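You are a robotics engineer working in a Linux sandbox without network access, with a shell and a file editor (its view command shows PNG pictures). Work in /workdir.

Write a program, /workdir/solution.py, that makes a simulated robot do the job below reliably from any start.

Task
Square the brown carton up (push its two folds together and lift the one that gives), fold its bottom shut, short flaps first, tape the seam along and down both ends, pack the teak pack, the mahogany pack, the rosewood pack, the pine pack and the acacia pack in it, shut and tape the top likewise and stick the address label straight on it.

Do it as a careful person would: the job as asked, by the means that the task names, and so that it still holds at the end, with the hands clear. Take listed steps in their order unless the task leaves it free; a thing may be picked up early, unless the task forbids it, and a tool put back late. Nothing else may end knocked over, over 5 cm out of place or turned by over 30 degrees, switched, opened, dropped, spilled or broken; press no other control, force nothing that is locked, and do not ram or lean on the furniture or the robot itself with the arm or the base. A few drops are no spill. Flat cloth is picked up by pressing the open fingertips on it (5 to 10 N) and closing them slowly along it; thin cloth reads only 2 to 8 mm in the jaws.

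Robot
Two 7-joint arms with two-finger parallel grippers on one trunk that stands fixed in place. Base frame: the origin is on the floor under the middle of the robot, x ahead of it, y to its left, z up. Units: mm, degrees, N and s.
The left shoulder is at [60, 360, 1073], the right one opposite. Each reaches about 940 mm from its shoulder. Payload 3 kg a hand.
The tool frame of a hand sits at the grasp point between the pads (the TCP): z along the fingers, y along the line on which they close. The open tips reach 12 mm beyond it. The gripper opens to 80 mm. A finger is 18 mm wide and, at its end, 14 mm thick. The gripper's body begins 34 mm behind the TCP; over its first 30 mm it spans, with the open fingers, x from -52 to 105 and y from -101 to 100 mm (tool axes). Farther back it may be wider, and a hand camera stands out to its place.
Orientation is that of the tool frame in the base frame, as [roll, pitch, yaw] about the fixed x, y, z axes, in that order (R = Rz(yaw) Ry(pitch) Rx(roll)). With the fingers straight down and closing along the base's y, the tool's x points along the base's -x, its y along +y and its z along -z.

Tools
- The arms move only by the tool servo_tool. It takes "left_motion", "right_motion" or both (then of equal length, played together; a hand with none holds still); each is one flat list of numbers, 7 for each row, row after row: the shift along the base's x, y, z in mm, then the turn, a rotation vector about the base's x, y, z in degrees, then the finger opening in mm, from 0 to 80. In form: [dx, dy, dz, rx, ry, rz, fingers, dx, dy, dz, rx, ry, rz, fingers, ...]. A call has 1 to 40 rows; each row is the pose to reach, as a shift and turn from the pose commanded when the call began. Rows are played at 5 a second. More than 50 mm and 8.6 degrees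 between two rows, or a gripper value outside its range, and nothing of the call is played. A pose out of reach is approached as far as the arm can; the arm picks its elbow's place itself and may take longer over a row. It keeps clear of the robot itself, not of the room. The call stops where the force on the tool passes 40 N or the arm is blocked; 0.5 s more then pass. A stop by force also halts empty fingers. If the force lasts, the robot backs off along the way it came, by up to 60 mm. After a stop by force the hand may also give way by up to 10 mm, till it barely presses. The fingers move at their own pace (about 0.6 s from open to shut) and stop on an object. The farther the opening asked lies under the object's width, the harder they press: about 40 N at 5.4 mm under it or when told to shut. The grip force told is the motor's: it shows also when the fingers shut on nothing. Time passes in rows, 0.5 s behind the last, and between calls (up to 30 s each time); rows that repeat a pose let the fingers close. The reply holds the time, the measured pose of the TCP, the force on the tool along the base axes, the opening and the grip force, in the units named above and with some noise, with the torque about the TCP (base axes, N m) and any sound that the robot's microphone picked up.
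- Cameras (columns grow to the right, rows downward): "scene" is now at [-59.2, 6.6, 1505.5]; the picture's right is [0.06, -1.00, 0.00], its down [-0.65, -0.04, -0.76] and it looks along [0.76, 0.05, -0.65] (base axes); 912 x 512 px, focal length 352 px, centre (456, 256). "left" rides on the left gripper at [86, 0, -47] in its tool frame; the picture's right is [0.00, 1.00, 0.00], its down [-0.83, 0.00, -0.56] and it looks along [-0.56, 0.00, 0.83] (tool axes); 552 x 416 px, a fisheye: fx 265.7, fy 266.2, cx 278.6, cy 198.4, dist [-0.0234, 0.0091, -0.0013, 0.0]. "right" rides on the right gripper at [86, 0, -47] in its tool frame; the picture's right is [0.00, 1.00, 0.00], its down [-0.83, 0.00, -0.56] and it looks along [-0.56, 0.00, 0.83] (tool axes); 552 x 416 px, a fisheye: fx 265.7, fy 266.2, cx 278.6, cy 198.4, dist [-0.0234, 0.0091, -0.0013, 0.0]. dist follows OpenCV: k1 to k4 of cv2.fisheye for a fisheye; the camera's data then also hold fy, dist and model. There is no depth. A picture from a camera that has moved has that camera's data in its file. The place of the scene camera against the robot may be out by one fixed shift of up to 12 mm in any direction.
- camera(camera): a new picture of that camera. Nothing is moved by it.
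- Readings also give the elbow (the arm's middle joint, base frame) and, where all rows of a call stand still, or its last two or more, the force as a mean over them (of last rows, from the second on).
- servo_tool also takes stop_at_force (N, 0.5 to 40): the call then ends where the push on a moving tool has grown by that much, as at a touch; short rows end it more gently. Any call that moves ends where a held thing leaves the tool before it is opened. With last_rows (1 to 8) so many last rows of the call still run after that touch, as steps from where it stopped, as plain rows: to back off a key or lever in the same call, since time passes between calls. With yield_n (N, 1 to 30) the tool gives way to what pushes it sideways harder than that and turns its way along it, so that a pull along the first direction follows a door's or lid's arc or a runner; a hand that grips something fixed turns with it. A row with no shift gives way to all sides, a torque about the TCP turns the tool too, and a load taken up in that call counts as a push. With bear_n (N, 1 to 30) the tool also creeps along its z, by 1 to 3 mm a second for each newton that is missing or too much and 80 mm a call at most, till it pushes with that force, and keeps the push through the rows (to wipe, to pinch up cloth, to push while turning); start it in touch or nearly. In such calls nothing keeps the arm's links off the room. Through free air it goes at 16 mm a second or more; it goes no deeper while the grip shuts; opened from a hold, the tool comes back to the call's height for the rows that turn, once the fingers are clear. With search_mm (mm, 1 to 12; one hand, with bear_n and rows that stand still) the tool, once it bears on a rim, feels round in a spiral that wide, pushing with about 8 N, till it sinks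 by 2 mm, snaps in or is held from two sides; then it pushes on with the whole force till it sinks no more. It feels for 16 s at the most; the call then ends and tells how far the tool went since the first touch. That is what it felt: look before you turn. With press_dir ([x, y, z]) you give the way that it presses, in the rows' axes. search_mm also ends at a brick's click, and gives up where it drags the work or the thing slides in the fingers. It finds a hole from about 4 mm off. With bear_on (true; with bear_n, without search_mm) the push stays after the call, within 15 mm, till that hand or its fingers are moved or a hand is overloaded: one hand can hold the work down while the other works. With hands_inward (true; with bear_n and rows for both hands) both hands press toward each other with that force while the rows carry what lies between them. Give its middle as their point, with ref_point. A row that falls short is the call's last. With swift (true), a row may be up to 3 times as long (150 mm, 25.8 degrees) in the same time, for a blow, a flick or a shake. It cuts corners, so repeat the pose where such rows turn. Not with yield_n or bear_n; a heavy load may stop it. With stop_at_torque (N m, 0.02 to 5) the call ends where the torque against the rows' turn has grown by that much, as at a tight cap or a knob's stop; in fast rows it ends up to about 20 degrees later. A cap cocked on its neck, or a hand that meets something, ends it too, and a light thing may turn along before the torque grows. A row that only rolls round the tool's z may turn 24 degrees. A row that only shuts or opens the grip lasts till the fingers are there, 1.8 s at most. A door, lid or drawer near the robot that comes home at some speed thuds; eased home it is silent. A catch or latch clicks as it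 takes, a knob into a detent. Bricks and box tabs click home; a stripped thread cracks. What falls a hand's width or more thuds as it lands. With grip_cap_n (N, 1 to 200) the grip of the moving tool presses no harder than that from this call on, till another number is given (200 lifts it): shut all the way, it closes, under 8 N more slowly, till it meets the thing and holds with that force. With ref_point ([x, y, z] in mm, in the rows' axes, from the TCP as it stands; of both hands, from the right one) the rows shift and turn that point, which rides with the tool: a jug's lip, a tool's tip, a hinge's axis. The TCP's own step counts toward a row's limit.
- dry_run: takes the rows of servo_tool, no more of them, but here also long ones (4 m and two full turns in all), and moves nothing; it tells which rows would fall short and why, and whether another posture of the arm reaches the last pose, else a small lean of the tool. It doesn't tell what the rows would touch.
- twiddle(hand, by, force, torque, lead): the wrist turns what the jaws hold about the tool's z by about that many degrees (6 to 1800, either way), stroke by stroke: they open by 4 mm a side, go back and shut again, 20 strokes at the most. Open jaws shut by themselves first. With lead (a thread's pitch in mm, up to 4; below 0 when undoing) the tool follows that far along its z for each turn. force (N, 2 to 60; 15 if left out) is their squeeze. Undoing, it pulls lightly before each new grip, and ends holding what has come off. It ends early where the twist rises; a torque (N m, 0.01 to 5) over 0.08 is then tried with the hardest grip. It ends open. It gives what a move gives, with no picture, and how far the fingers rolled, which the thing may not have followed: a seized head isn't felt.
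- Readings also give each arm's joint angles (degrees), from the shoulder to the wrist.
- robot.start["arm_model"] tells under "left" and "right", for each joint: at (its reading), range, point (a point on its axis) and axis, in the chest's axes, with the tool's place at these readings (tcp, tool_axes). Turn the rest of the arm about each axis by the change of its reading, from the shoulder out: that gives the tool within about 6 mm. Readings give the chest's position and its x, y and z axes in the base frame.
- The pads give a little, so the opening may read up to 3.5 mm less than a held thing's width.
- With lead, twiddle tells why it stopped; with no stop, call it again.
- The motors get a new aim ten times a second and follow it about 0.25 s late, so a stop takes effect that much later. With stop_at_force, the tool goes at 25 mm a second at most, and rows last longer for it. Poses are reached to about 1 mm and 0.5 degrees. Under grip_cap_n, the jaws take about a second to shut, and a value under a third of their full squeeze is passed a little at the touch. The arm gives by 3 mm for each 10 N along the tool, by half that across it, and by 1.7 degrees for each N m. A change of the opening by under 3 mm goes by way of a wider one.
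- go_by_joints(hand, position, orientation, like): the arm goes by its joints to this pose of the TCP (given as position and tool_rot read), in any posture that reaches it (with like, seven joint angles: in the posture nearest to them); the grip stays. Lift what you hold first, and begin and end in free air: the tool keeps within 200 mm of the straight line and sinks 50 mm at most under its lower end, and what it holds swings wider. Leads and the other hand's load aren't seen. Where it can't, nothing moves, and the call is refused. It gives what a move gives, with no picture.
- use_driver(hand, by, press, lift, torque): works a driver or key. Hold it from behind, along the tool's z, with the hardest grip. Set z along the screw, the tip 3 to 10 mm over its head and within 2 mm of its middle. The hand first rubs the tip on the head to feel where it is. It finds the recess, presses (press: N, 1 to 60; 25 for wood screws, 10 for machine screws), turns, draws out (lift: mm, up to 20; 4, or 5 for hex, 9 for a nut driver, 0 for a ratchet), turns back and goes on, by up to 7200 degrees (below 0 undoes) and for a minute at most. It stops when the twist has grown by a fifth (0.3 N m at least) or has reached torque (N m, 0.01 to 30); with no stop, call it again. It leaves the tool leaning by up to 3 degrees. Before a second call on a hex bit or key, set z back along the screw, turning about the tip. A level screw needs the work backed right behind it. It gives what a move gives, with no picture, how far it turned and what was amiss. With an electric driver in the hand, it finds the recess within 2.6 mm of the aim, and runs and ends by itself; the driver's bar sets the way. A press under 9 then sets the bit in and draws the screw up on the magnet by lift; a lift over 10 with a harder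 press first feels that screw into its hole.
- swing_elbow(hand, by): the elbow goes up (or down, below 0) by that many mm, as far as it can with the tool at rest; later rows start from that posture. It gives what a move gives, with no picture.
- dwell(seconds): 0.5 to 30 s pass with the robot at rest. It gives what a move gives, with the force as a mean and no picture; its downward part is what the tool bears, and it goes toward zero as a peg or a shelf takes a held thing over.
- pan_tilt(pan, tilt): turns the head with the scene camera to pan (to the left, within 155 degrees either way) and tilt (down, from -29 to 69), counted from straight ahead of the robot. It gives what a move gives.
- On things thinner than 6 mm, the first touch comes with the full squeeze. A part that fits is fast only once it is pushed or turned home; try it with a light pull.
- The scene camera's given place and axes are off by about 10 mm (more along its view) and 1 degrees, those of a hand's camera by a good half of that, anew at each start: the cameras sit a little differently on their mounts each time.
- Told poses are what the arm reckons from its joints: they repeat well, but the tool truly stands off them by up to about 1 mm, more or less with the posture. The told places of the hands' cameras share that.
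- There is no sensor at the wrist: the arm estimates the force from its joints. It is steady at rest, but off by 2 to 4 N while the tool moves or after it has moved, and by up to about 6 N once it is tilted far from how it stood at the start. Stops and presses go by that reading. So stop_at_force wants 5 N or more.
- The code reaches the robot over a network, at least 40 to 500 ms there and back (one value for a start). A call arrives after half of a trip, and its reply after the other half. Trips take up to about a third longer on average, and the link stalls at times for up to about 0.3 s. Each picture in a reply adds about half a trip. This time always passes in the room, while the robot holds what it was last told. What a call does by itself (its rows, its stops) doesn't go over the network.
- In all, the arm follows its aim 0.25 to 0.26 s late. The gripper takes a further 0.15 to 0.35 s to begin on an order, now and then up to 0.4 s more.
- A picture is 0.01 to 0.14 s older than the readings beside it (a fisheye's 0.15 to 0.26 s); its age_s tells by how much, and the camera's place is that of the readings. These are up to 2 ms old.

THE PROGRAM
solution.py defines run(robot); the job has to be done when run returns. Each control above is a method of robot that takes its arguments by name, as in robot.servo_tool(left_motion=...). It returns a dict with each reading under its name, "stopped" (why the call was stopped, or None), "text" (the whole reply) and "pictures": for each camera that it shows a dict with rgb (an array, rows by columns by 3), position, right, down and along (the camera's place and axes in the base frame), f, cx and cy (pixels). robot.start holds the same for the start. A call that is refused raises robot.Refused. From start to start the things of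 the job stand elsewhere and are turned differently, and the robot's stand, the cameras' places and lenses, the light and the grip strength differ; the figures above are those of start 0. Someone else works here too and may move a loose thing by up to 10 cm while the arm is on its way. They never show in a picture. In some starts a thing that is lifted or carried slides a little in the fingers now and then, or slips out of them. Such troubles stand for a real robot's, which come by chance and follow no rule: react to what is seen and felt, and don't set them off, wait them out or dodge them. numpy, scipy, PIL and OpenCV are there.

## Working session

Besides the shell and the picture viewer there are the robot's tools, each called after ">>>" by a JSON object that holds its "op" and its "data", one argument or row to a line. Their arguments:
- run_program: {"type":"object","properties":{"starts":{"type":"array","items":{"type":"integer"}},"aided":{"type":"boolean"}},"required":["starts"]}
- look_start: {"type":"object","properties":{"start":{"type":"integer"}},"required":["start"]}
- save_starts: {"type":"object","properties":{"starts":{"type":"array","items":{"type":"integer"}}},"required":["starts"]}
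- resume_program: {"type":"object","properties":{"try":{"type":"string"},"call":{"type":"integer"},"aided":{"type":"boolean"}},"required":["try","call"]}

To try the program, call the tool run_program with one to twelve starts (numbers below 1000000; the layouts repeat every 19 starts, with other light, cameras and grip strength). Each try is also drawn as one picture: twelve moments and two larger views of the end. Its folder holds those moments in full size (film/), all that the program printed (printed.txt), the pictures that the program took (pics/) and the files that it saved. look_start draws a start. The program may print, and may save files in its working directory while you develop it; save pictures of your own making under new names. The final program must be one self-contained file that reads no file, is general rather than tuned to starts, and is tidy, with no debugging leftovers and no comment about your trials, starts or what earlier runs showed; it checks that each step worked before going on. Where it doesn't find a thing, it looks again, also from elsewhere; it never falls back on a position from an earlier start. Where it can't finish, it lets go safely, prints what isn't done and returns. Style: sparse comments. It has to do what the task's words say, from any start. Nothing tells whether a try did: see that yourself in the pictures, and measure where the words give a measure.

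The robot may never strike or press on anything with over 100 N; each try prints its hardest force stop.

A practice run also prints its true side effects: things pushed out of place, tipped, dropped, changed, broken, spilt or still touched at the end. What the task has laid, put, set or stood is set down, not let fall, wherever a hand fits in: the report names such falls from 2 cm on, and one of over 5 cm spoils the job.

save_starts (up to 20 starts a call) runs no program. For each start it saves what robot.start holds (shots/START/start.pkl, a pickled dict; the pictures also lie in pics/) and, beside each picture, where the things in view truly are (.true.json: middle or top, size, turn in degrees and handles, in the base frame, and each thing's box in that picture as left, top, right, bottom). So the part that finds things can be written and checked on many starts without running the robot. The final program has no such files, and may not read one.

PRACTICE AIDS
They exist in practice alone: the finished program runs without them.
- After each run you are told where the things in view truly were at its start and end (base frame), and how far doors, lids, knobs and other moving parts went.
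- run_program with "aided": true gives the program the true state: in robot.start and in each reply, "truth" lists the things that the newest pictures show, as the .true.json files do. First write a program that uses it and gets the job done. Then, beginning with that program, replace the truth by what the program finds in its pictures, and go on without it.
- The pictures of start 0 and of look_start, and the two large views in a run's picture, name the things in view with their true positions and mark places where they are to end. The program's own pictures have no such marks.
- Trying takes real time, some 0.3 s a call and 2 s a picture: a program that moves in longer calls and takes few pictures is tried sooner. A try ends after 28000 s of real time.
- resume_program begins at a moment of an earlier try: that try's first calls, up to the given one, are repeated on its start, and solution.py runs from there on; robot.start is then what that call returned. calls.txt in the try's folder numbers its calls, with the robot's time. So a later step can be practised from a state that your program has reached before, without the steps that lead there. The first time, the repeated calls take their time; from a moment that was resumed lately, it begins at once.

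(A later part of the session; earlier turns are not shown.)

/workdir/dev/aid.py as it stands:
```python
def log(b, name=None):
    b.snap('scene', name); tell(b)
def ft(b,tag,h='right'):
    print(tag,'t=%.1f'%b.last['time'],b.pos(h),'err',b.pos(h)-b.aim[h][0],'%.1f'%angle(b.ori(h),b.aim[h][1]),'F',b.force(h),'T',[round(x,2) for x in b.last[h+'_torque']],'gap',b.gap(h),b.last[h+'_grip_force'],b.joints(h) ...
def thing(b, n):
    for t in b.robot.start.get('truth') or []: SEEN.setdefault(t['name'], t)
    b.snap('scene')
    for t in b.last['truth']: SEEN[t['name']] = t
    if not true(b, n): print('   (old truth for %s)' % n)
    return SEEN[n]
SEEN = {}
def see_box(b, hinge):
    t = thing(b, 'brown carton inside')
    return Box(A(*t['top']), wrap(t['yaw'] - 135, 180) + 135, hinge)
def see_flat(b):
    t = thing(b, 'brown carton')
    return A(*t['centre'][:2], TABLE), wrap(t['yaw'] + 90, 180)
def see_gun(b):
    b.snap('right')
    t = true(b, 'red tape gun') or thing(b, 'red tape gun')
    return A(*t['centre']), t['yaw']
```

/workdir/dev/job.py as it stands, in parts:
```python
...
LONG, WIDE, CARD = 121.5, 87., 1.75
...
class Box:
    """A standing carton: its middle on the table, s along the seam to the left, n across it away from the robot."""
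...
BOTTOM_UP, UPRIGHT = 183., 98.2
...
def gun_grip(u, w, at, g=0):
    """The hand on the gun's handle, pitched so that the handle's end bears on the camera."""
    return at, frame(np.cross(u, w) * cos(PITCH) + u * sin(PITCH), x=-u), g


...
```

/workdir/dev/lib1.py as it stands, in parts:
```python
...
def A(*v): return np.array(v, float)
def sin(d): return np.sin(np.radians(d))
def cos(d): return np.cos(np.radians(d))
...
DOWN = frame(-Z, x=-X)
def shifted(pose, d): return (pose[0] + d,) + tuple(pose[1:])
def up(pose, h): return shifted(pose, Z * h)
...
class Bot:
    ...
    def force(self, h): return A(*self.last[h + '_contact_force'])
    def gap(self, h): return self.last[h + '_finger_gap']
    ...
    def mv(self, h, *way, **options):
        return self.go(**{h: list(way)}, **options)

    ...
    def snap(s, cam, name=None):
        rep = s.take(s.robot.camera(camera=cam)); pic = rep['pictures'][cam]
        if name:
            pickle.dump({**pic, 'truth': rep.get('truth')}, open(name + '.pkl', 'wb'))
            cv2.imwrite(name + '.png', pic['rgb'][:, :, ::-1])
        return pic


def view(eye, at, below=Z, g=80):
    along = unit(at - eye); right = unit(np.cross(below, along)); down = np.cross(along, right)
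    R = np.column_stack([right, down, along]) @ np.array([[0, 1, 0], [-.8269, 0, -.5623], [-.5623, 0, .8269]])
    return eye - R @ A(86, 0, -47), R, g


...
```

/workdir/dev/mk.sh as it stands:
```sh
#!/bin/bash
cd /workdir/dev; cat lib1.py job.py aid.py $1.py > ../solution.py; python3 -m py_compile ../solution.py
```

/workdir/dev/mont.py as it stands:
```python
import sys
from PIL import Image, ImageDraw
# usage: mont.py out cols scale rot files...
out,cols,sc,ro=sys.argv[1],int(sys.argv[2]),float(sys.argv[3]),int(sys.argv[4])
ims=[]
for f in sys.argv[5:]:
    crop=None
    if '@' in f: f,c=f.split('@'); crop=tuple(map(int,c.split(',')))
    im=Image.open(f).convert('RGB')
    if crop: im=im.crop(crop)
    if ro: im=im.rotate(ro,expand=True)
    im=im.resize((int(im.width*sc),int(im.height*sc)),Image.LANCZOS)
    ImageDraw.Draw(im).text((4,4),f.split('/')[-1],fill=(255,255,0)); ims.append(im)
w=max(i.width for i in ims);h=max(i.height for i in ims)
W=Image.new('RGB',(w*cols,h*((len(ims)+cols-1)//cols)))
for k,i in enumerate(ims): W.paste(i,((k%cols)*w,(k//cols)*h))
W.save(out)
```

>>> {"op": "resume_program", "data": {
  "try": "039_start6",
  "call": 59,
  "aided": true
}}

```text
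start 6: the program crashed; ended at 177 s after 26 calls; force stops 0; side effects: sample carton back bottom is still touched; sample carton front bottom is still touched; sample gun is still touched; picture: runs/042_start6/film.png
truly, at the start (base frame, mm): brown carton middle [730.0, 15.0, 742.0], turned -90.0 degrees; teak pack middle [581.0, 299.0, 754.0], turned 86.0 degrees; brown carton inside top [685.0, 15.0, 828.0], turned -90.0 degrees; mahogany pack middle [701.0, 301.0, 754.0], turned -25.0 degrees; rosewood pack middle [857.0, 191.0, 754.0], turned 138.0 degrees; pine pack middle [723.0, 445.0, 754.0], turned -167.0 degrees; acacia pack middle [824.0, 328.0, 754.0], turned 15.0 degrees; address label middle [725.0, -515.0, 815.0], turned -90.0 degrees; brown carton back bottom flap middle [636.0, -155.0, 752.0], turned to 0.0 degrees (shut 90.0, open 0.0); brown carton right bottom flap middle [640.0, -190.0, 745.0], turned to -0.0 degrees (shut 90.0, open 0.0); brown carton back wall middle [730.0, -155.0, 752.0], turned to 178.0 degrees (shut 90.0, open 0.0); brown carton front bottom flap middle [636.0, 15.0, 742.0], turned to 0.0 degrees (shut 90.0, open 0.0); brown carton left bottom flap middle [640.0, 50.0, 749.0], turned to 0.0 degrees (shut 90.0, open 0.0); brown carton back top flap middle [824.0, -155.0, 752.0], turned to 0.0 degrees (shut 90.0, open 0.0); brown carton left wall middle [730.0, 50.0, 749.0], turned to 2.0 degrees (shut 90.0, open 0.0); red tape gun middle [744.0, -363.0, 769.0], turned 5.0 degrees
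truly, at the end (base frame, mm): brown carton middle [676.0, 39.0, 876.0], turned -180.0 degrees; teak pack middle [581.0, 299.0, 754.0], turned 86.0 degrees; mahogany pack middle [701.0, 301.0, 754.0], turned -25.0 degrees; pine pack middle [723.0, 445.0, 754.0], turned -167.0 degrees; acacia pack middle [824.0, 328.0, 754.0], turned 15.0 degrees; address label middle [725.0, -515.0, 815.0], turned -90.0 degrees; brown carton right bottom flap middle [596.0, -48.0, 923.0], turned to 90.6 degrees (shut 90.0, open 0.0); red tape gun middle [687.0, -47.0, 1089.0], turned 0.0 degrees; brown carton right wall middle [553.0, -48.0, 876.0], turned to 89.4 degrees (shut 90.0, open 0.0); brown carton back bottom flap middle [674.0, -91.0, 927.0], turned to 90.3 degrees (shut 90.0, open 0.0); brown carton front bottom flap middle [676.0, -4.0, 927.0], turned to 90.3 degrees (shut 90.0, open 0.0); brown carton back wall middle [675.0, -134.0, 876.0], turned to 90.6 degrees (shut 90.0, open 0.0); brown carton right top flap middle [553.0, -48.0, 786.0], turned to -0.0 degrees (shut 90.0, open 0.0); brown carton back top flap middle [675.0, -134.0, 783.0], turned to 1.0 degrees (shut 90.0, open 0.0); brown carton front top flap middle [676.0, 39.0, 783.0], turned to 0.5 degrees (shut 90.0, open 0.0)
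truly, parts that move: brown carton back bottom flap turns from 90 (shut) to 0 (open) degrees: 0 at the start, 0 to 90.3 on the way, 90.3 at the end; brown carton right bottom flap turns from 90 (shut) to 0 (open) degrees: -0 at the start, -0 to 90.6 on the way, 90.6 at the end; brown carton back wall turns from 90 (shut) to 0 (open) degrees: 178 at the start, 90.5 to 178 on the way, 90.6 at the end; brown carton front bottom flap turns from 90 (shut) to 0 (open) degrees: 0 at the start, 0 to 90.3 on the way, 90.3 at the end; brown carton left bottom flap turns from 90 (shut) to 0 (open) degrees: 0 at the start, 0 to 90.8 on the way, 90.8 at the end; brown carton back top flap turns from 90 (shut) to 0 (open) degrees: 0 at the start, 0 to 1 on the way, 1 at the end; brown carton left wall turns from 90 (shut) to 0 (open) degrees: 2 at the start, 2 to 89.5 on the way, 89.5 at the end; brown carton right wall turns from 90 (shut) to 0 (open) degrees: 89.5 at the start, 89.4 to 89.5 on the way, 89.4 at the end
slide t=139.5
    r [ 700.5 -384.6  786.6] err [-0.2 -0.7  0.6] 0.4 F [ 3.7 -0.1  0.7] gap 22.0 20.8 [ 22  44 -25 104  28  38 -24] [558.  59.  -7.]
gun t=162.6
    l [581.7 -48.7 944. ] err [ 0.2 -1.7  7.7] 0.4 F [ 0.6 -2.  13.8] gap 78.2 0.0 [ 40  21  -1 116 -58  25  89] [496.  41.  64.]
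    r [ 704.  -344.6  770.1] err [-0.6 -0.4  1.1] 0.4 F [-0.3 -0.9  1.6] gap 22.0 21.3 [  5  41  -2 116  15   5 -16] [513.  28.  -5.]
start t=171.1 [ 762.1  -47.3 1133.1] err [-0.3 -0.3  0.8] 0.3 F [ 4.2  1.6 -5.3] T [-0.08, 0.45, 0.55] gap 22.0 20.7 [18 32 -8 81 82 72 61] []
    T: C [676.0, 39.0, 876.0] yaw -180.0 tilt 90; back B 90; back T 1; front B 90; front T 1; right B 90
touch t=173.4 [ 762.   -47.4 1123.9] err [-0.4 -0.4  4.1] 0.3 F [3.9 1.2 2.5] T [-0.1, 0.33, 0.52] gap 22.0 21.1 [18 32 -8 82 82 72 60] ['heard: rip']
half t=176.8 [ 662.6  -48.4 1124.1] err [ 0.2 -1.4  4.3] 0.7 F [7.  0.5 2.9] T [0.13, 0.29, 0.67] gap 22.0 21.4 [ 20  15  -6 107  84  67  52] ['heard: rip, rip, rip']
    T: C [676.0, 39.0, 876.0] yaw -180.0 tilt 90; back B 90; back T 1; front B 90; front T 0; right B 91
Traceback (most recent call last):
  File "solution.py", line 496, in run
    tape(b, box, *gun, True)
    ~~~~^^^^^^^^^^^^^^^^^^^^
  File "solution.py", line 439, in tape
    b.mv('right', roller(15, 9.5, -10), step=8, hold=1); ft(b, 'half'); log(b); assert 'rip' in b.last['text']
                                                                                       ^^^^^^^^^^^^^^^^^^^^^^^
AssertionError
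```

```bash
cd /workdir/dev; sed -i "s/ft(b, 'half'); log(b); assert 'rip' in b.last\['text'\]/ft(b, 'half'); assert 'rip' in b.last['text']/" job.py; ./mk.sh f2
```

```text
(no output)
```

>>> {"op": "resume_program", "data": {
  "try": "039_start6",
  "call": 59,
  "aided": true
}}

```text
start 6: the program ran to its end; ended at 394 s after 159 calls; force stops 0; side effects: none; picture: runs/043_start6/film.png
truly, at the start (base frame, mm): brown carton middle [730.0, 15.0, 742.0], turned -90.0 degrees; teak pack middle [581.0, 299.0, 754.0], turned 86.0 degrees; brown carton inside top [685.0, 15.0, 828.0], turned -90.0 degrees; mahogany pack middle [701.0, 301.0, 754.0], turned -25.0 degrees; rosewood pack middle [857.0, 191.0, 754.0], turned 138.0 degrees; pine pack middle [723.0, 445.0, 754.0], turned -167.0 degrees; acacia pack middle [824.0, 328.0, 754.0], turned 15.0 degrees; address label middle [725.0, -515.0, 815.0], turned -90.0 degrees; brown carton back bottom flap middle [636.0, -155.0, 752.0], turned to 0.0 degrees (shut 90.0, open 0.0); brown carton right bottom flap middle [640.0, -190.0, 745.0], turned to -0.0 degrees (shut 90.0, open 0.0); brown carton back wall middle [730.0, -155.0, 752.0], turned to 178.0 degrees (shut 90.0, open 0.0); brown carton front bottom flap middle [636.0, 15.0, 742.0], turned to 0.0 degrees (shut 90.0, open 0.0); brown carton left bottom flap middle [640.0, 50.0, 749.0], turned to 0.0 degrees (shut 90.0, open 0.0); brown carton back top flap middle [824.0, -155.0, 752.0], turned to 0.0 degrees (shut 90.0, open 0.0); brown carton left wall middle [730.0, 50.0, 749.0], turned to 2.0 degrees (shut 90.0, open 0.0); red tape gun middle [744.0, -363.0, 769.0], turned 5.0 degrees
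truly, at the end (base frame, mm): brown carton middle [590.0, -50.0, 792.0], turned 90.0 degrees; teak pack middle [581.0, 299.0, 754.0], turned 86.0 degrees; mahogany pack middle [701.0, 301.0, 754.0], turned -25.0 degrees; rosewood pack middle [857.0, 191.0, 754.0], turned 138.0 degrees; pine pack middle [723.0, 445.0, 754.0], turned -167.0 degrees; acacia pack middle [824.0, 328.0, 754.0], turned 15.0 degrees; address label middle [725.0, -515.0, 815.0], turned -90.0 degrees; brown carton left top flap middle [676.0, -172.0, 882.0], turned to -0.0 degrees (shut 90.0, open 0.0)
truly, parts that move: brown carton back bottom flap turns from 90 (shut) to 0 (open) degrees: 0 at the start, 0 to 90.3 on the way, 90.1 at the end; brown carton right bottom flap turns from 90 (shut) to 0 (open) degrees: -0 at the start, -0 to 90.6 on the way, 89.9 at the end; brown carton back wall turns from 90 (shut) to 0 (open) degrees: 178 at the start, 90.5 to 178 on the way, 90.6 at the end; brown carton front bottom flap turns from 90 (shut) to 0 (open) degrees: 0 at the start, 0 to 90.3 on the way, 90.1 at the end; brown carton left bottom flap turns from 90 (shut) to 0 (open) degrees: 0 at the start, 0 to 90.8 on the way, 89.9 at the end; brown carton back top flap turns from 90 (shut) to 0 (open) degrees: 0 at the start, -0.1 to 1.6 on the way, -0 at the end; brown carton left wall turns from 90 (shut) to 0 (open) degrees: 2 at the start, 2 to 89.5 on the way, 89.4 at the end; brown carton right wall turns from 90 (shut) to 0 (open) degrees: 89.5 at the start, 89.4 to 89.5 on the way, 89.4 at the end
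   92. -107.]
    r [ 593.9 -154.7  914.7] err [-0.8 -2.7 -0.2] 0.4 F [-3.4 -7.2  0.9] gap 70.0 0.1 [ 17  14   4 127   6  32 -36] [463.  56. -34.]
    T: C [763.0, -49.0, 876.0] yaw 91.0 tilt 90; back B 90; front B 90; in [677.0, -51.0, 921.0] 91.0; left B 90; right B 90
held t=361.3
    l [677.1  87.  879.8] err [ 1.3  5.8 -0.2] 0.3 F [-1.7  9.1  1.6] gap 20.2 0.3 [  5  39   7 114 122  71 -70] [504.  62. -50.]
    r [ 680.9 -187.9  879.8] err [ 0.5 -6.8 -0.2] 0.5 F [  3.6 -11.2  -0.8] gap 20.2 0.1 [-15  40  16 115 106  72 -68] [497.  72. -46.]
    T: C [764.0, -49.0, 876.0] yaw 91.0 tilt 90; back B 90; front B 90; front T 0; in [677.0, -51.0, 921.0] 91.0; left B 90; right B 90
rolled t=365.3
    l [723.5  87.1 839.9] err [ 1.5  5.9 -0.5] 0.2 F [-1.2  8.6 -0.5] gap 20.5 0.1 [ 9 50  2 89 79 64 46] [602.  70.  67.]
    r [ 723.1 -188.3  839.7] err [ 1.1 -7.1 -0.7] 0.3 F [ 2.9 -9.5 -1.7] gap 20.2 0.1 [-6 48  9 92 68 66 45] [594.  78.  63.]
    T: C [722.0, -50.0, 755.0] yaw 90.0 tilt 1; back B 90; front B 90; left wall 89
down t=367.1
    l [723.8  87.9 824.5] err [1.8 6.7 0.1] 0.2 F [-1.   9.7  1.6] gap 20.5 0.2 [ 9 51  2 88 79 63 45] [605.  70.  66.]
    r [ 723.9 -187.3  827.7] err [ 1.9 -6.1  3.3] 0.4 F [ 3.3 -8.6  4.5] gap 20.2 0.5 [-6 50  9 91 68 66 44] [598.  77.  62.]
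    T: C [720.0, -51.0, 742.0] yaw 90.0 tilt 0; back B 90; front B 90; left wall 89
held t=380.9
    l [696.8  86.8 879.9] err [ 1.7  5.6 -0.6] 0.2 F [-0.6  8.2  1.4] gap 20.8 1.1 [  4  41   8 110 120  70 -68] [523.  63. -47.]
    r [ 695.8 -188.2  880.6] err [ 0.7 -7.   0.1] 0.4 F [ 1.9 -9.8  0.1] gap 20.0 0.1 [-13  41  15 113 107  71 -67] [508.  71. -45.]
    T: C [721.0, -51.0, 742.0] yaw 90.0 tilt 0; back B 90; front B 90; front T 1; left wall 89
rolled t=384.9
    l [728.6  87.2 829.5] err [ 1.6  6.  -0.7] 0.6 F [-1.6  9.1  0.2] gap 20.5 0.7 [ 8 51  3 87 78 63 46] [607.  70.  67.]
    r [ 727.6 -188.2  829.7] err [ 0.6 -7.  -0.5] 0.1 F [ 2.8 -8.  -1.4] gap 20.2 0.2 [-6 50  9 90 68 66 45] [601.  78.  63.]
    T: C [591.0, -50.0, 800.0] yaw 90.0 tilt 88; back B 90; front B 90; front T 1; left wall 89
down t=386.7
    l [729.   87.3 816.2] err [2.  6.1 2. ] 0.4 F [-0.3  8.8  5.8] gap 20.2 0.1 [ 8 53  4 86 78 63 45] [612.  70.  66.]
    r [ 728.4 -188.3  817.9] err [ 1.4 -7.1  3.7] 0.3 F [ 1.1 -9.5  6.8] gap 20.2 0.0 [-6 52  9 89 68 66 44] [604.  78.  62.]
    T: C [590.0, -50.0, 792.0] yaw 90.0 tilt 90; back B 90; front T 1; left wall 89
    T: C [590.0, -50.0, 792.0] yaw 90.0 tilt 90
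```

```bash
cd /workdir; grep -v "^    T:" runs/043_start6/printed.txt | sed -e 's/T \[[^]]*\]//' | cut -c1-175 | sed -n 6,52p; python3 dev/mont.py pics/m.png 2 2.6 0 runs/043_start6/taped1.png@370,130,620,330 runs/043_start6/taped0.png@370,130,620,330
```

```text
start t=170.9 [ 762.2  -46.8 1132.5] err [-0.2  0.2  0.2] 0.2 F [ 3.3  1.1 -5.6]  gap 22.0 20.7 [18 32 -9 81 82 72 61] []
touch t=173.3 [ 762.   -47.6 1124.1] err [-0.4 -0.6  4.3] 0.2 F [3.9 1.  2. ]  gap 22.0 20.3 [18 32 -8 82 82 72 60] ['heard: rip']
half t=176.7 [ 662.9  -48.1 1123.8] err [ 0.5 -1.1  4. ] 0.5 F [6.1 0.8 2.5]  gap 22.0 21.1 [ 21  15  -7 107  84  67  52] ['heard: rip, rip, rip']
side t=183.7
    l [685.9  10.8 943.5] err [-0.1 -1.   7.2] 0.4 F [-4.2  1.2 15. ] gap 59.5 0.1 [  6  34  21  98  41  41 -98] [578.  62. -86.]
    r [ 662.1  -48.1 1124. ] err [-0.3 -1.1  4.2] 0.4 F [4.1 2.  2. ] gap 22.0 20.8 [ 21  15  -7 107  84  67  52] [533.  70.  73.]
edge t=187.3 [ 559.3  -47.8 1123.8] err [ 0.1 -0.8  4. ] 0.5 F [5.6 0.9 4. ]  gap 22.0 21.0 [ 22  -1  -4 127  86  62  48] ['heard: rip, rip']
round t=190.9 [359.7 -48.  953. ] err [-0.1 -1.  -0.3] 0.9 F [ 2.   1.  -5.7]  gap 22.0 20.6 [ 27  -2   2 167 137  79 -79] []
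wall t=192.5 [362.  -48.2 952.6] err [-2.8 -1.2 -0.7] 1.0 F [-4.6  1.3 -5.5]  gap 22.0 21.4 [ 27  -2   2 167 136  79 -79] ['heard: rip']
down t=195.7 [361.9 -46.7 911.3] err [-2.9  0.3  0. ] 0.8 F [-4.4  0.7 -3.9]  gap 22.0 20.8 [ 26   9   2 164 136  84 -85] ['heard: rip']
cut -60 t=198.7 [406.1 -48.1 996.7] err [-0.1 -1.1  0.3] 0.4 F [ 1.4  0.6 -7.8]  gap 22.8 21.0 [ 26 -10   2 160 126  60 -37] []
cut -50 t=200.3 [ 429.1  -47.4 1018.5] err [ 0.3 -0.4 -0.1] 0.2 F [ 1.   0.5 -6.3]  gap 22.8 21.0 [ 26 -11   2 155 120  56 -20] []
cut -46 t=201.5 [ 438.6  -47.6 1026.3] err [-0.3 -0.6 -0.1] 0.3 F [ 1.6  1.5 -7.1]  gap 22.8 21.1 [ 26 -11   1 153 116  55 -14] []
cut -42 t=202.7 [ 449.2  -47.7 1033.4] err [-0.3 -0.7 -0. ] 0.2 F [ 2.2  0.6 -7. ]  gap 22.8 20.9 [ 25 -10   1 151 113  55  -7] []
cut -38 t=203.9 [ 459.5  -47.4 1039.5] err [ 0.3 -0.4 -0.2] 0.3 F [ 0.1  0.7 -6.5]  gap 22.8 21.4 [ 25 -10   0 149 110  55   0] []
away t=206.1 [ 448.7  -47.8 1160.6] err [-0.1 -0.8  0.8] 0.4 F [ 3.6  1.6 -7.3]  gap 22.2 21.1 [ 25 -24   1 146  95  51  30] ['heard: snap']
rest t=216.3 [ 703.8 -344.3  770.3] err [-0.3 -0.9  0.3] 0.3 F [ 0.4 -1.3 -3.9]  gap 22.0 21.0 [  6  41  -3 116  19   5 -19] []
spin t=227.4
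    l [676.7  52.7 914.1] err [ 0.4  2.4 -0.8] 0.4 F [-0.1  5.5  0.6] gap 69.5 0.2 [ 19  33   7  97   4  47 -67] [590.  71. -67.]
    r [ 680.3 -143.9  915.4] err [ 0.6 -3.6  0.5] 0.4 F [ 1.5 -9.1 -0.1] gap 70.0 0.0 [ 14  28   4 104   8  46 -78] [561.  69. -76.]
spin t=241.0
    l [758.2  55.  914.9] err [ 2.9  3.  -0. ] 0.3 F [ 4.   6.6 -1.3] gap 69.5 0.0 [  16   51   10   64    0   68 -106] [ 683.   91. -107.]
    r [ 593.4 -154.6  913.3] err [-1.3 -2.6 -1.6] 0.3 F [-2.5 -6.5 -0.5] gap 70.0 0.1 [ 17  14   4 128   6  32 -36] [461.  56. -34.]
spin t=256.0
    l [736.6  27.5 915. ] err [2.6 2.6 0.1] 0.2 F [ 4.9  6.4 -0.9] gap 69.5 0.0 [  20   49    6   68    3   65 -105] [ 674.   89. -104.]
    r [ 614.7 -127.   914.3] err [-1.3 -2.1 -0.6] 0.1 F [-5.  -6.6 -0.9] gap 70.0 0.2 [ 18  18   5 121   4  34 -33] [491.  58. -32.]
   (old truth for red tape gun)
gun t=277.0
    l [684.5   8.1 944.1] err [ 0.5 -0.9  7.8] 0.5 F [-2.5 -1.3 14.6] gap 59.5 0.3 [  15   32   10   98   49   43 -101] [576.  61. -85.]
    r [ 705.6 -344.9  769.7] err [-1.  -0.7  0.7] 0.3 F [ 1.9 -0.5  1.8] gap 22.0 21.0 [  4  41  -1 116  14   5 -15] [514.  29.  -5.]
start t=285.6 [ 640.9  -50.9 1132.5] err [-0.5 -0.3  0.2] 0.4 F [ 3.6  1.5 -6.8]  gap 22.0 20.8 [ 21  11  -7 110  83  68  52] []
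touch t=288.0 [ 640.8  -50.5 1123.8] err [-0.6  0.1  4. ] 0.4 F [4.4 1.3 1.8]  gap 22.0 20.9 [ 21  12  -7 111  84  67  51] ['heard: rip']
edge t=291.0 [ 556.4  -52.2 1121. ] err [-1.8 -0.2  1.2] 0.9 F [ 1.7  1.2 -1.5]  gap 22.0 21.2 [ 22  -1  -5 127  85  64  49] ['heard: rip, rip']
round t=294.6 [358.4 -56.2 953.3] err [-0.4 -0.7  0. ] 0.7 F [ 2.9  0.6 -5.4]  gap 22.0 20.7 [ 24  -2   3 168 134  79 -79] []
wall t=296.2 [362.  -56.4 953.2] err [-1.8 -1.  -0.1] 1.1 F [-1.9  0.7 -6.1]  gap 22.0 21.0 [ 24  -2   3 167 134  79 -78] ['heard: rip']
down t=299.4 [362.4 -55.7 910.9] err [-1.4 -0.3 -0.4] 0.9 F [-0.4 -0.1 -4.5]  gap 22.0 20.8 [ 23   9   2 164 133  84 -85] ['heard: rip, rip']
cut -60 t=302.4 [405.1 -55.6 996.8] err [-0.2 -0.9  0.4] 0.2 F [ 2.8  2.  -7.5]  gap 22.5 21.3 [ 24 -11   3 160 124  62 -36] []
cut -50 t=304.0 [ 427.2  -55.  1019.3] err [-0.7 -0.7  0.7] 0.3 F [ 0.5  1.2 -8.6]  gap 22.5 21.2 [ 24 -12   2 156 117  58 -20] []
cut -46 t=305.2 [ 438.   -54.9 1026.4] err [ 0.1 -0.8  0. ] 0.3 F [ 1.1  1.2 -6.5]  gap 22.5 21.0 [ 23 -11   2 154 114  58 -13] []
cut -42 t=306.4 [ 448.   -54.7 1033.2] err [-0.5 -0.7 -0.2] 0.4 F [ 1.9  1.4 -6.2]  gap 22.5 21.4 [ 23 -11   2 152 111  56  -7] []
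cut -38 t=307.7 [ 458.   -54.4 1039.8] err [-0.2 -0.6  0.1] 0.3 F [ 2.5  2.1 -5.7]  gap 22.5 21.0 [ 23 -10   1 150 108  57   0] []
away t=309.7 [ 447.7  -55.  1160.4] err [-0.2 -1.   0.6] 0.4 F [ 4.1  1.7 -8. ]  gap 22.0 21.2 [ 25 -24   0 147  93  53  30] ['heard: snap']
rest t=319.9 [ 703.9 -343.7  769.9] err [-0.2 -0.3 -0.1] 0.2 F [ 1.3 -0.6 -2.9]  gap 22.0 21.2 [  6  41  -2 116  18   5 -19] []
spin t=331.1
    l [674.3  48.3 914.3] err [ 1.   3.  -0.6] 0.2 F [0.1 4.9 0. ] gap 69.5 0.0 [ 28  33  -3  97  12  48 -71] [590.  71. -66.]
    r [ 676.7 -148.9  914.8] err [ 0.  -3.6 -0.1] 0.1 F [ 0.5 -7.5 -0.5] gap 70.0 0.1 [ 13  27   4 105   8  46 -79] [558.  69. -77.]
spin t=344.5
```

View /workdir/pics/m.png

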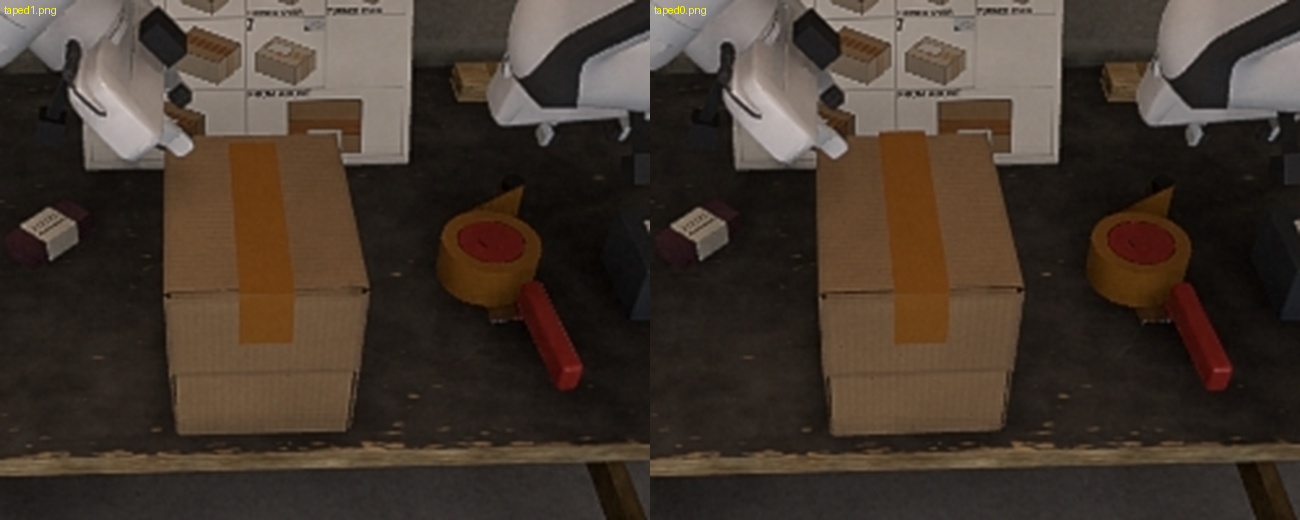

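View /workdir/runs/043_start6/film.png

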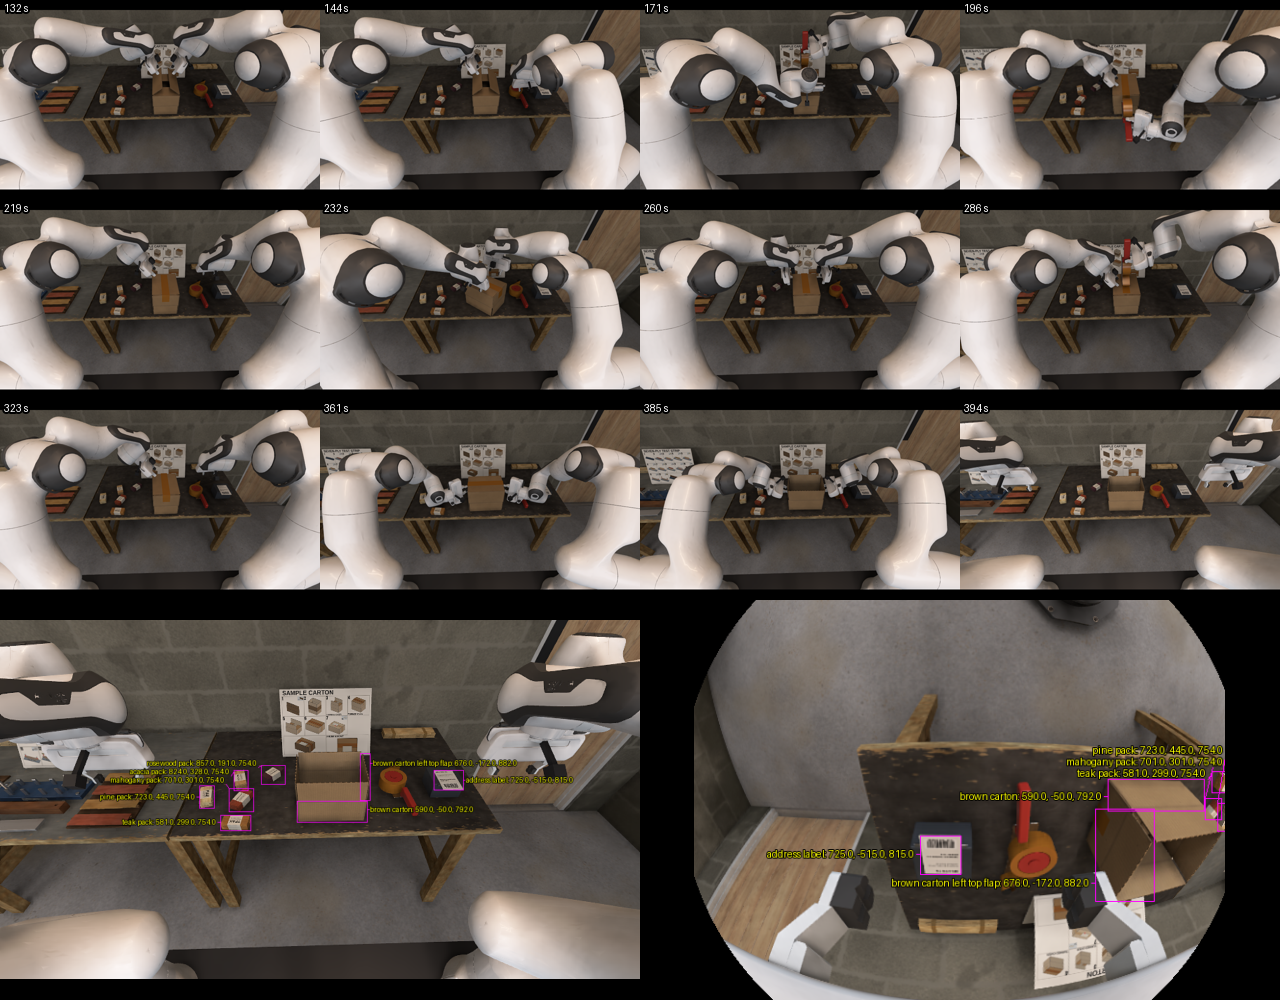

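```bash
cd /workdir
grep -n " 195.7 s\| 39[0-9]\.[0-9] s" runs/043_start6/calls.txt; cd dev; cat > c1.py <<'EOF'
def run(robot):
    b=Bot(robot); box=Box(A(676,-47,0),180,BOTTOM_UP); s,n=box.s,box.n; end=LONG+CARD+13
    def roller(a, z, lean):
        u, w = s * sin(lean) - Z * cos(lean), s * cos(lean) + Z * sin(lean)
        return gun_grip(u, w, box.top + s * a + Z * z - u * 179 - w * 33)
    b.aim['right']=roller(end-4,-50,-90)
    def tr(a,z,l):
        b.mv('right',roller(end+a,z,l),step=10,turn=6,hold=1); print(a,z,l,b.force('right'),b.gap('right'),[x for x in b.last['text'].split('\n') if 'heard' in x]); return 'snap' in b.last['text']
    for p in [(0,-50,-60),(0,-50,-45),(8,-50,-38),(16,-50,-38),(24,-50,-38),(32,-48,-38),(32,-38,-38),(32,-28,-38),(32,-18,-36),(32,-8,-35),(32,2,-35),(32,12,-34),(32,22,-33),(32,35,-32),(32,50,-30)]:
        if tr(*p): break
    b.snap('scene','cut')
    b.mv('right',roller(end+40,70,-30),shifted(roller(end,80,-25),-n*250))
    b.mv('left',up(b.aim['left'],60),(A(520,200,1050),DOWN))
    b.mv('left',view(A(500,90,900),A(553,-47,890),-Z)); b.snap('left','side')
EOF
./mk.sh c1
```

```text
91:91 195.7 s servo_tool
217:217 393.7 s servo_tool
218:218 393.8 s camera
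```

>>> {"op": "resume_program", "data": {
  "try": "043_start6",
  "call": 91,
  "aided": true
}}

```text
start 6: the program ran to its end; ended at 226 s after 20 calls; force stops 0; side effects: sample carton is still touched; sample gun is still touched; picture: runs/044_start6/film.png
truly, at the start (base frame, mm): brown carton middle [730.0, 15.0, 742.0], turned -90.0 degrees; teak pack middle [581.0, 299.0, 754.0], turned 86.0 degrees; brown carton inside top [685.0, 15.0, 828.0], turned -90.0 degrees; mahogany pack middle [701.0, 301.0, 754.0], turned -25.0 degrees; rosewood pack middle [857.0, 191.0, 754.0], turned 138.0 degrees; pine pack middle [723.0, 445.0, 754.0], turned -167.0 degrees; acacia pack middle [824.0, 328.0, 754.0], turned 15.0 degrees; address label middle [725.0, -515.0, 815.0], turned -90.0 degrees; brown carton back bottom flap middle [636.0, -155.0, 752.0], turned to 0.0 degrees (shut 90.0, open 0.0); brown carton right bottom flap middle [640.0, -190.0, 745.0], turned to -0.0 degrees (shut 90.0, open 0.0); brown carton back wall middle [730.0, -155.0, 752.0], turned to 178.0 degrees (shut 90.0, open 0.0); brown carton front bottom flap middle [636.0, 15.0, 742.0], turned to 0.0 degrees (shut 90.0, open 0.0); brown carton left bottom flap middle [640.0, 50.0, 749.0], turned to 0.0 degrees (shut 90.0, open 0.0); brown carton back top flap middle [824.0, -155.0, 752.0], turned to 0.0 degrees (shut 90.0, open 0.0); brown carton left wall middle [730.0, 50.0, 749.0], turned to 2.0 degrees (shut 90.0, open 0.0); red tape gun middle [744.0, -363.0, 769.0], turned 5.0 degrees
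truly, at the end (base frame, mm): brown carton middle [675.0, 20.0, 876.0], turned -175.0 degrees; teak pack middle [581.0, 299.0, 754.0], turned 86.0 degrees; brown carton inside top [682.0, -66.0, 921.0], turned -175.0 degrees; mahogany pack middle [701.0, 301.0, 754.0], turned -25.0 degrees; rosewood pack middle [857.0, 191.0, 754.0], turned 138.0 degrees; acacia pack middle [824.0, 328.0, 754.0], turned 15.0 degrees; address label middle [725.0, -515.0, 815.0], turned -90.0 degrees; red tape gun middle [526.0, -298.0, 1156.0], turned -2.0 degrees; brown carton right wall middle [560.0, -76.0, 876.0], turned to 89.5 degrees (shut 90.0, open 0.0); brown carton right top flap middle [560.0, -76.0, 787.0], turned to -0.0 degrees (shut 90.0, open 0.0); brown carton right bottom flap middle [603.0, -73.0, 923.0], turned to 90.5 degrees (shut 90.0, open 0.0); brown carton front top flap middle [675.0, 21.0, 783.0], turned to -1.2 degrees (shut 90.0, open 0.0); brown carton front bottom flap middle [679.0, -23.0, 927.0], turned to 90.3 degrees (shut 90.0, open 0.0); brown carton back bottom flap middle [684.0, -110.0, 927.0], turned to 90.0 degrees (shut 90.0, open 0.0); brown carton back wall middle [688.0, -153.0, 876.0], turned to 90.5 degrees (shut 90.0, open 0.0)
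truly, parts that move: brown carton back bottom flap turns from 90 (shut) to 0 (open) degrees: 0 at the start, 0 to 90.3 on the way, 90 at the end; brown carton right bottom flap turns from 90 (shut) to 0 (open) degrees: -0 at the start, -0 to 90.5 on the way, 90.5 at the end; brown carton back wall turns from 90 (shut) to 0 (open) degrees: 178 at the start, 90.5 to 178 on the way, 90.5 at the end; brown carton front bottom flap turns from 90 (shut) to 0 (open) degrees: 0 at the start, 0 to 90.3 on the way, 90.3 at the end; brown carton left bottom flap turns from 90 (shut) to 0 (open) degrees: 0 at the start, 0 to 90.8 on the way, 90.8 at the end; brown carton back top flap turns from 90 (shut) to 0 (open) degrees: 0 at the start, 0 to 1.2 on the way, 1.2 at the end; brown carton left wall turns from 90 (shut) to 0 (open) degrees: 2 at the start, 2 to 89.5 on the way, 89.5 at the end; brown carton right wall turns from 90 (shut) to 0 (open) degrees: 89.5 at the start, 89.4 to 89.5 on the way, 89.5 at the end
0 -50 -60 [ 1.7  0.  -7.9] 22.5 []
0 -50 -45 [ 1.2 -0.5 -6.1] 22.5 []
8 -50 -38 [ 1.8  1.5 -6.4] 22.5 []
16 -50 -38 [ 3.5  1.5 -6.5] 22.5 []
24 -50 -38 [ 3.5  0.7 -6.1] 22.5 []
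32 -48 -38 [ 4.2  1.  -6.5] 22.5 []
32 -38 -38 [ 3.8  0.2 -7.3] 22.5 []
32 -28 -38 [ 3.2  1.  -7.1] 22.5 []
32 -18 -36 [ 3.8 -0.4 -6.8] 22.5 []
32 -8 -35 [ 2.4  1.7 -6.5] 22.5 []
32 2 -35 [ 3.1  2.3 -8.2] 22.5 []
32 12 -34 [ 2.4  0.6 -7.6] 22.5 []
32 22 -33 [ 2.4  2.5 -9.1] 22.5 []
32 35 -32 [ 3.3  2.7 -7.4] 22.5 []
32 50 -30 [ 1.7  0.8 -7.6] 22.2 ['heard: snap']
```

```bash
cd /workdir; python3 dev/mont.py pics/m.png 2 1.4 0 runs/044_start6/side.png runs/044_start6/cut.png@300,60,700,420
```

```text
(no output)
```

View /workdir/pics/m.png

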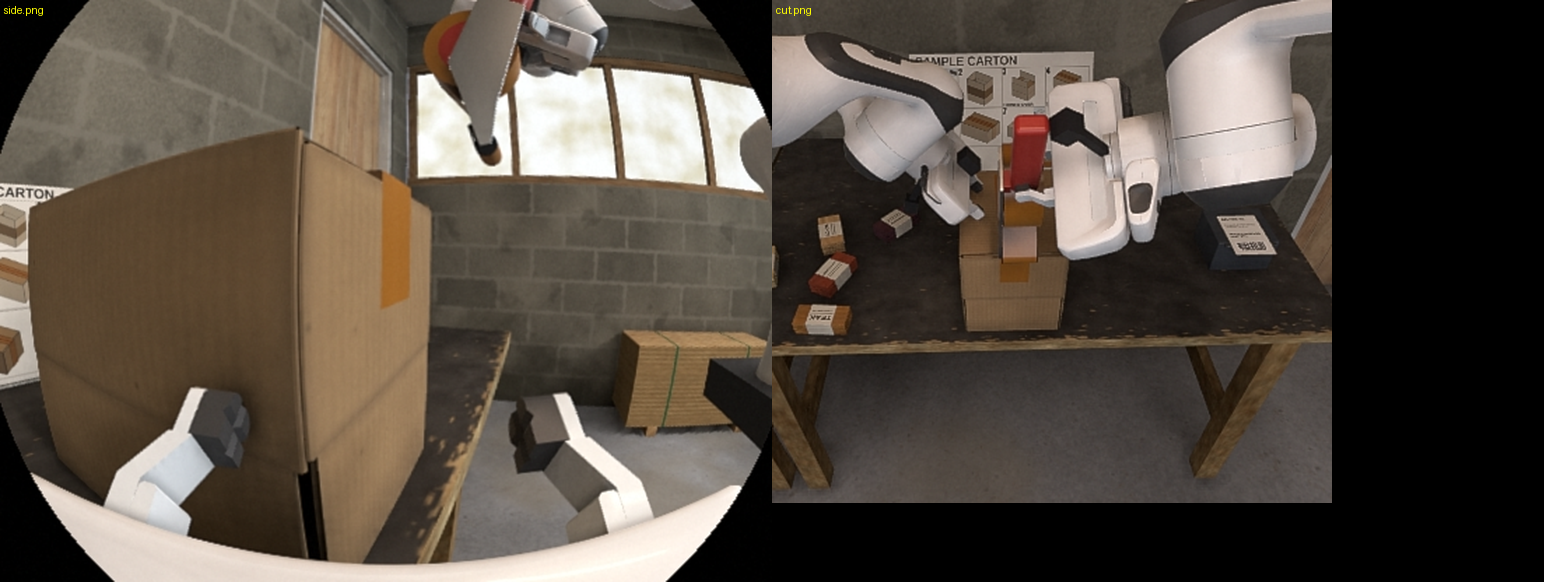

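```bash
cd /workdir/dev; python3 - <<'EOF'
s=open('c1.py').read()
a=s.index("    for p in ["); z=s.index("        if tr")
s=s[:a]+"    for p in [(-4,-56,-90),(3,-56,-60),(0,-56,-46),(-4,-56,-42),(-8,-56,-40),(-12,-56,-38),(-16,-56,-36),(-20,-56,-36),(-24,-56,-36)]:\n"+s[z:]
a=s.index("    b.mv('right',roller(end+40")
s=s[:a]+"    b.mv('right',roller(end+30,-50,-38),roller(end+40,70,-30),shifted(roller(end,80,-25),-n*250)); print(b.last['text'][-60:]); b.snap('scene','after')\n"
open('c1.py','w').write(s)
EOF
./mk.sh c1
```

```text
(no output)
```

>>> {"op": "resume_program", "data": {
  "try": "043_start6",
  "call": 91
}}

```text
start 6: the program ran to its end; ended at 206 s after 7 calls; force stops 0; side effects: sample carton front bottom is still touched; sample gun is still touched; picture: runs/045_start6/film.png
truly, at the start (base frame, mm): brown carton middle [730.0, 15.0, 742.0], turned -90.0 degrees; teak pack middle [581.0, 299.0, 754.0], turned 86.0 degrees; brown carton inside top [685.0, 15.0, 828.0], turned -90.0 degrees; mahogany pack middle [701.0, 301.0, 754.0], turned -25.0 degrees; rosewood pack middle [857.0, 191.0, 754.0], turned 138.0 degrees; pine pack middle [723.0, 445.0, 754.0], turned -167.0 degrees; acacia pack middle [824.0, 328.0, 754.0], turned 15.0 degrees; address label middle [725.0, -515.0, 815.0], turned -90.0 degrees; brown carton back bottom flap middle [636.0, -155.0, 752.0], turned to 0.0 degrees (shut 90.0, open 0.0); brown carton right bottom flap middle [640.0, -190.0, 745.0], turned to -0.0 degrees (shut 90.0, open 0.0); brown carton back wall middle [730.0, -155.0, 752.0], turned to 178.0 degrees (shut 90.0, open 0.0); brown carton front bottom flap middle [636.0, 15.0, 742.0], turned to 0.0 degrees (shut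 90.0, open 0.0); brown carton left bottom flap middle [640.0, 50.0, 749.0], turned to 0.0 degrees (shut 90.0, open 0.0); brown carton back top flap middle [824.0, -155.0, 752.0], turned to 0.0 degrees (shut 90.0, open 0.0); brown carton left wall middle [730.0, 50.0, 749.0], turned to 2.0 degrees (shut 90.0, open 0.0); red tape gun middle [744.0, -363.0, 769.0], turned 5.0 degrees
truly, at the end (base frame, mm): brown carton middle [677.0, 40.0, 876.0], turned -179.0 degrees; teak pack middle [581.0, 299.0, 754.0], turned 86.0 degrees; brown carton inside top [678.0, -47.0, 921.0], turned -179.0 degrees; mahogany pack middle [701.0, 301.0, 754.0], turned -25.0 degrees; rosewood pack middle [857.0, 191.0, 754.0], turned 138.0 degrees; pine pack middle [723.0, 445.0, 754.0], turned -167.0 degrees; acacia pack middle [824.0, 328.0, 754.0], turned 15.0 degrees; address label middle [725.0, -515.0, 815.0], turned -90.0 degrees; brown carton front bottom flap middle [678.0, -3.0, 927.0], turned to 90.3 degrees (shut 90.0, open 0.0); red tape gun middle [526.0, -296.0, 1156.0], turned -2.0 degrees; brown carton back bottom flap middle [677.0, -90.0, 927.0], turned to 90.1 degrees (shut 90.0, open 0.0); brown carton right bottom flap middle [599.0, -48.0, 923.0], turned to 90.5 degrees (shut 90.0, open 0.0); brown carton right wall middle [556.0, -48.0, 876.0], turned to 89.5 degrees (shut 90.0, open 0.0); brown carton back wall middle [678.0, -134.0, 876.0], turned to 90.5 degrees (shut 90.0, open 0.0); brown carton front top flap middle [677.0, 39.0, 783.0], turned to 1.2 degrees (shut 90.0, open 0.0); brown carton right top flap middle [556.0, -48.0, 786.0], turned to -0.0 degrees (shut 90.0, open 0.0)
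truly, parts that move: brown carton back bottom flap turns from 90 (shut) to 0 (open) degrees: 0 at the start, 0 to 90.2 on the way, 90.1 at the end; brown carton right bottom flap turns from 90 (shut) to 0 (open) degrees: -0 at the start, -0 to 90.5 on the way, 90.5 at the end; brown carton back wall turns from 90 (shut) to 0 (open) degrees: 178 at the start, 90.5 to 178 on the way, 90.5 at the end; brown carton front bottom flap turns from 90 (shut) to 0 (open) degrees: 0 at the start, 0 to 90.3 on the way, 90.3 at the end; brown carton left bottom flap turns from 90 (shut) to 0 (open) degrees: 0 at the start, 0 to 0 on the way, 0 at the end; brown carton back top flap turns from 90 (shut) to 0 (open) degrees: 0 at the start, 0 to 0 on the way, 0 at the end; brown carton left wall turns from 90 (shut) to 0 (open) degrees: 2 at the start, 2 to 2 on the way, 2 at the end; brown carton right wall turns from 90 (shut) to 0 (open) degrees: 89.4 at the start, 89.4 to 89.5 on the way, 89.5 at the end
-4 -56 -90 [-2.6  0.6 -5. ] 22.0 []
3 -56 -60 [ 1.3  1.1 -7.1] 22.2 []
0 -56 -46 [ 2.4  1.  -7.3] 22.2 []
-4 -56 -42 [ 1.   1.7 -6.7] 22.2 ['heard: snap']
0001], [-0.0002, -0.0001, 1.0]]
head pan, tilt: [-1.4, 44.6]
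```

```bash
cd /workdir; python3 dev/mont.py pics/m.png 2 2.2 0 runs/045_start6/after.png@370,130,620,330 runs/043_start6/taped1.png@370,130,620,330
```

```text
(no output)
```

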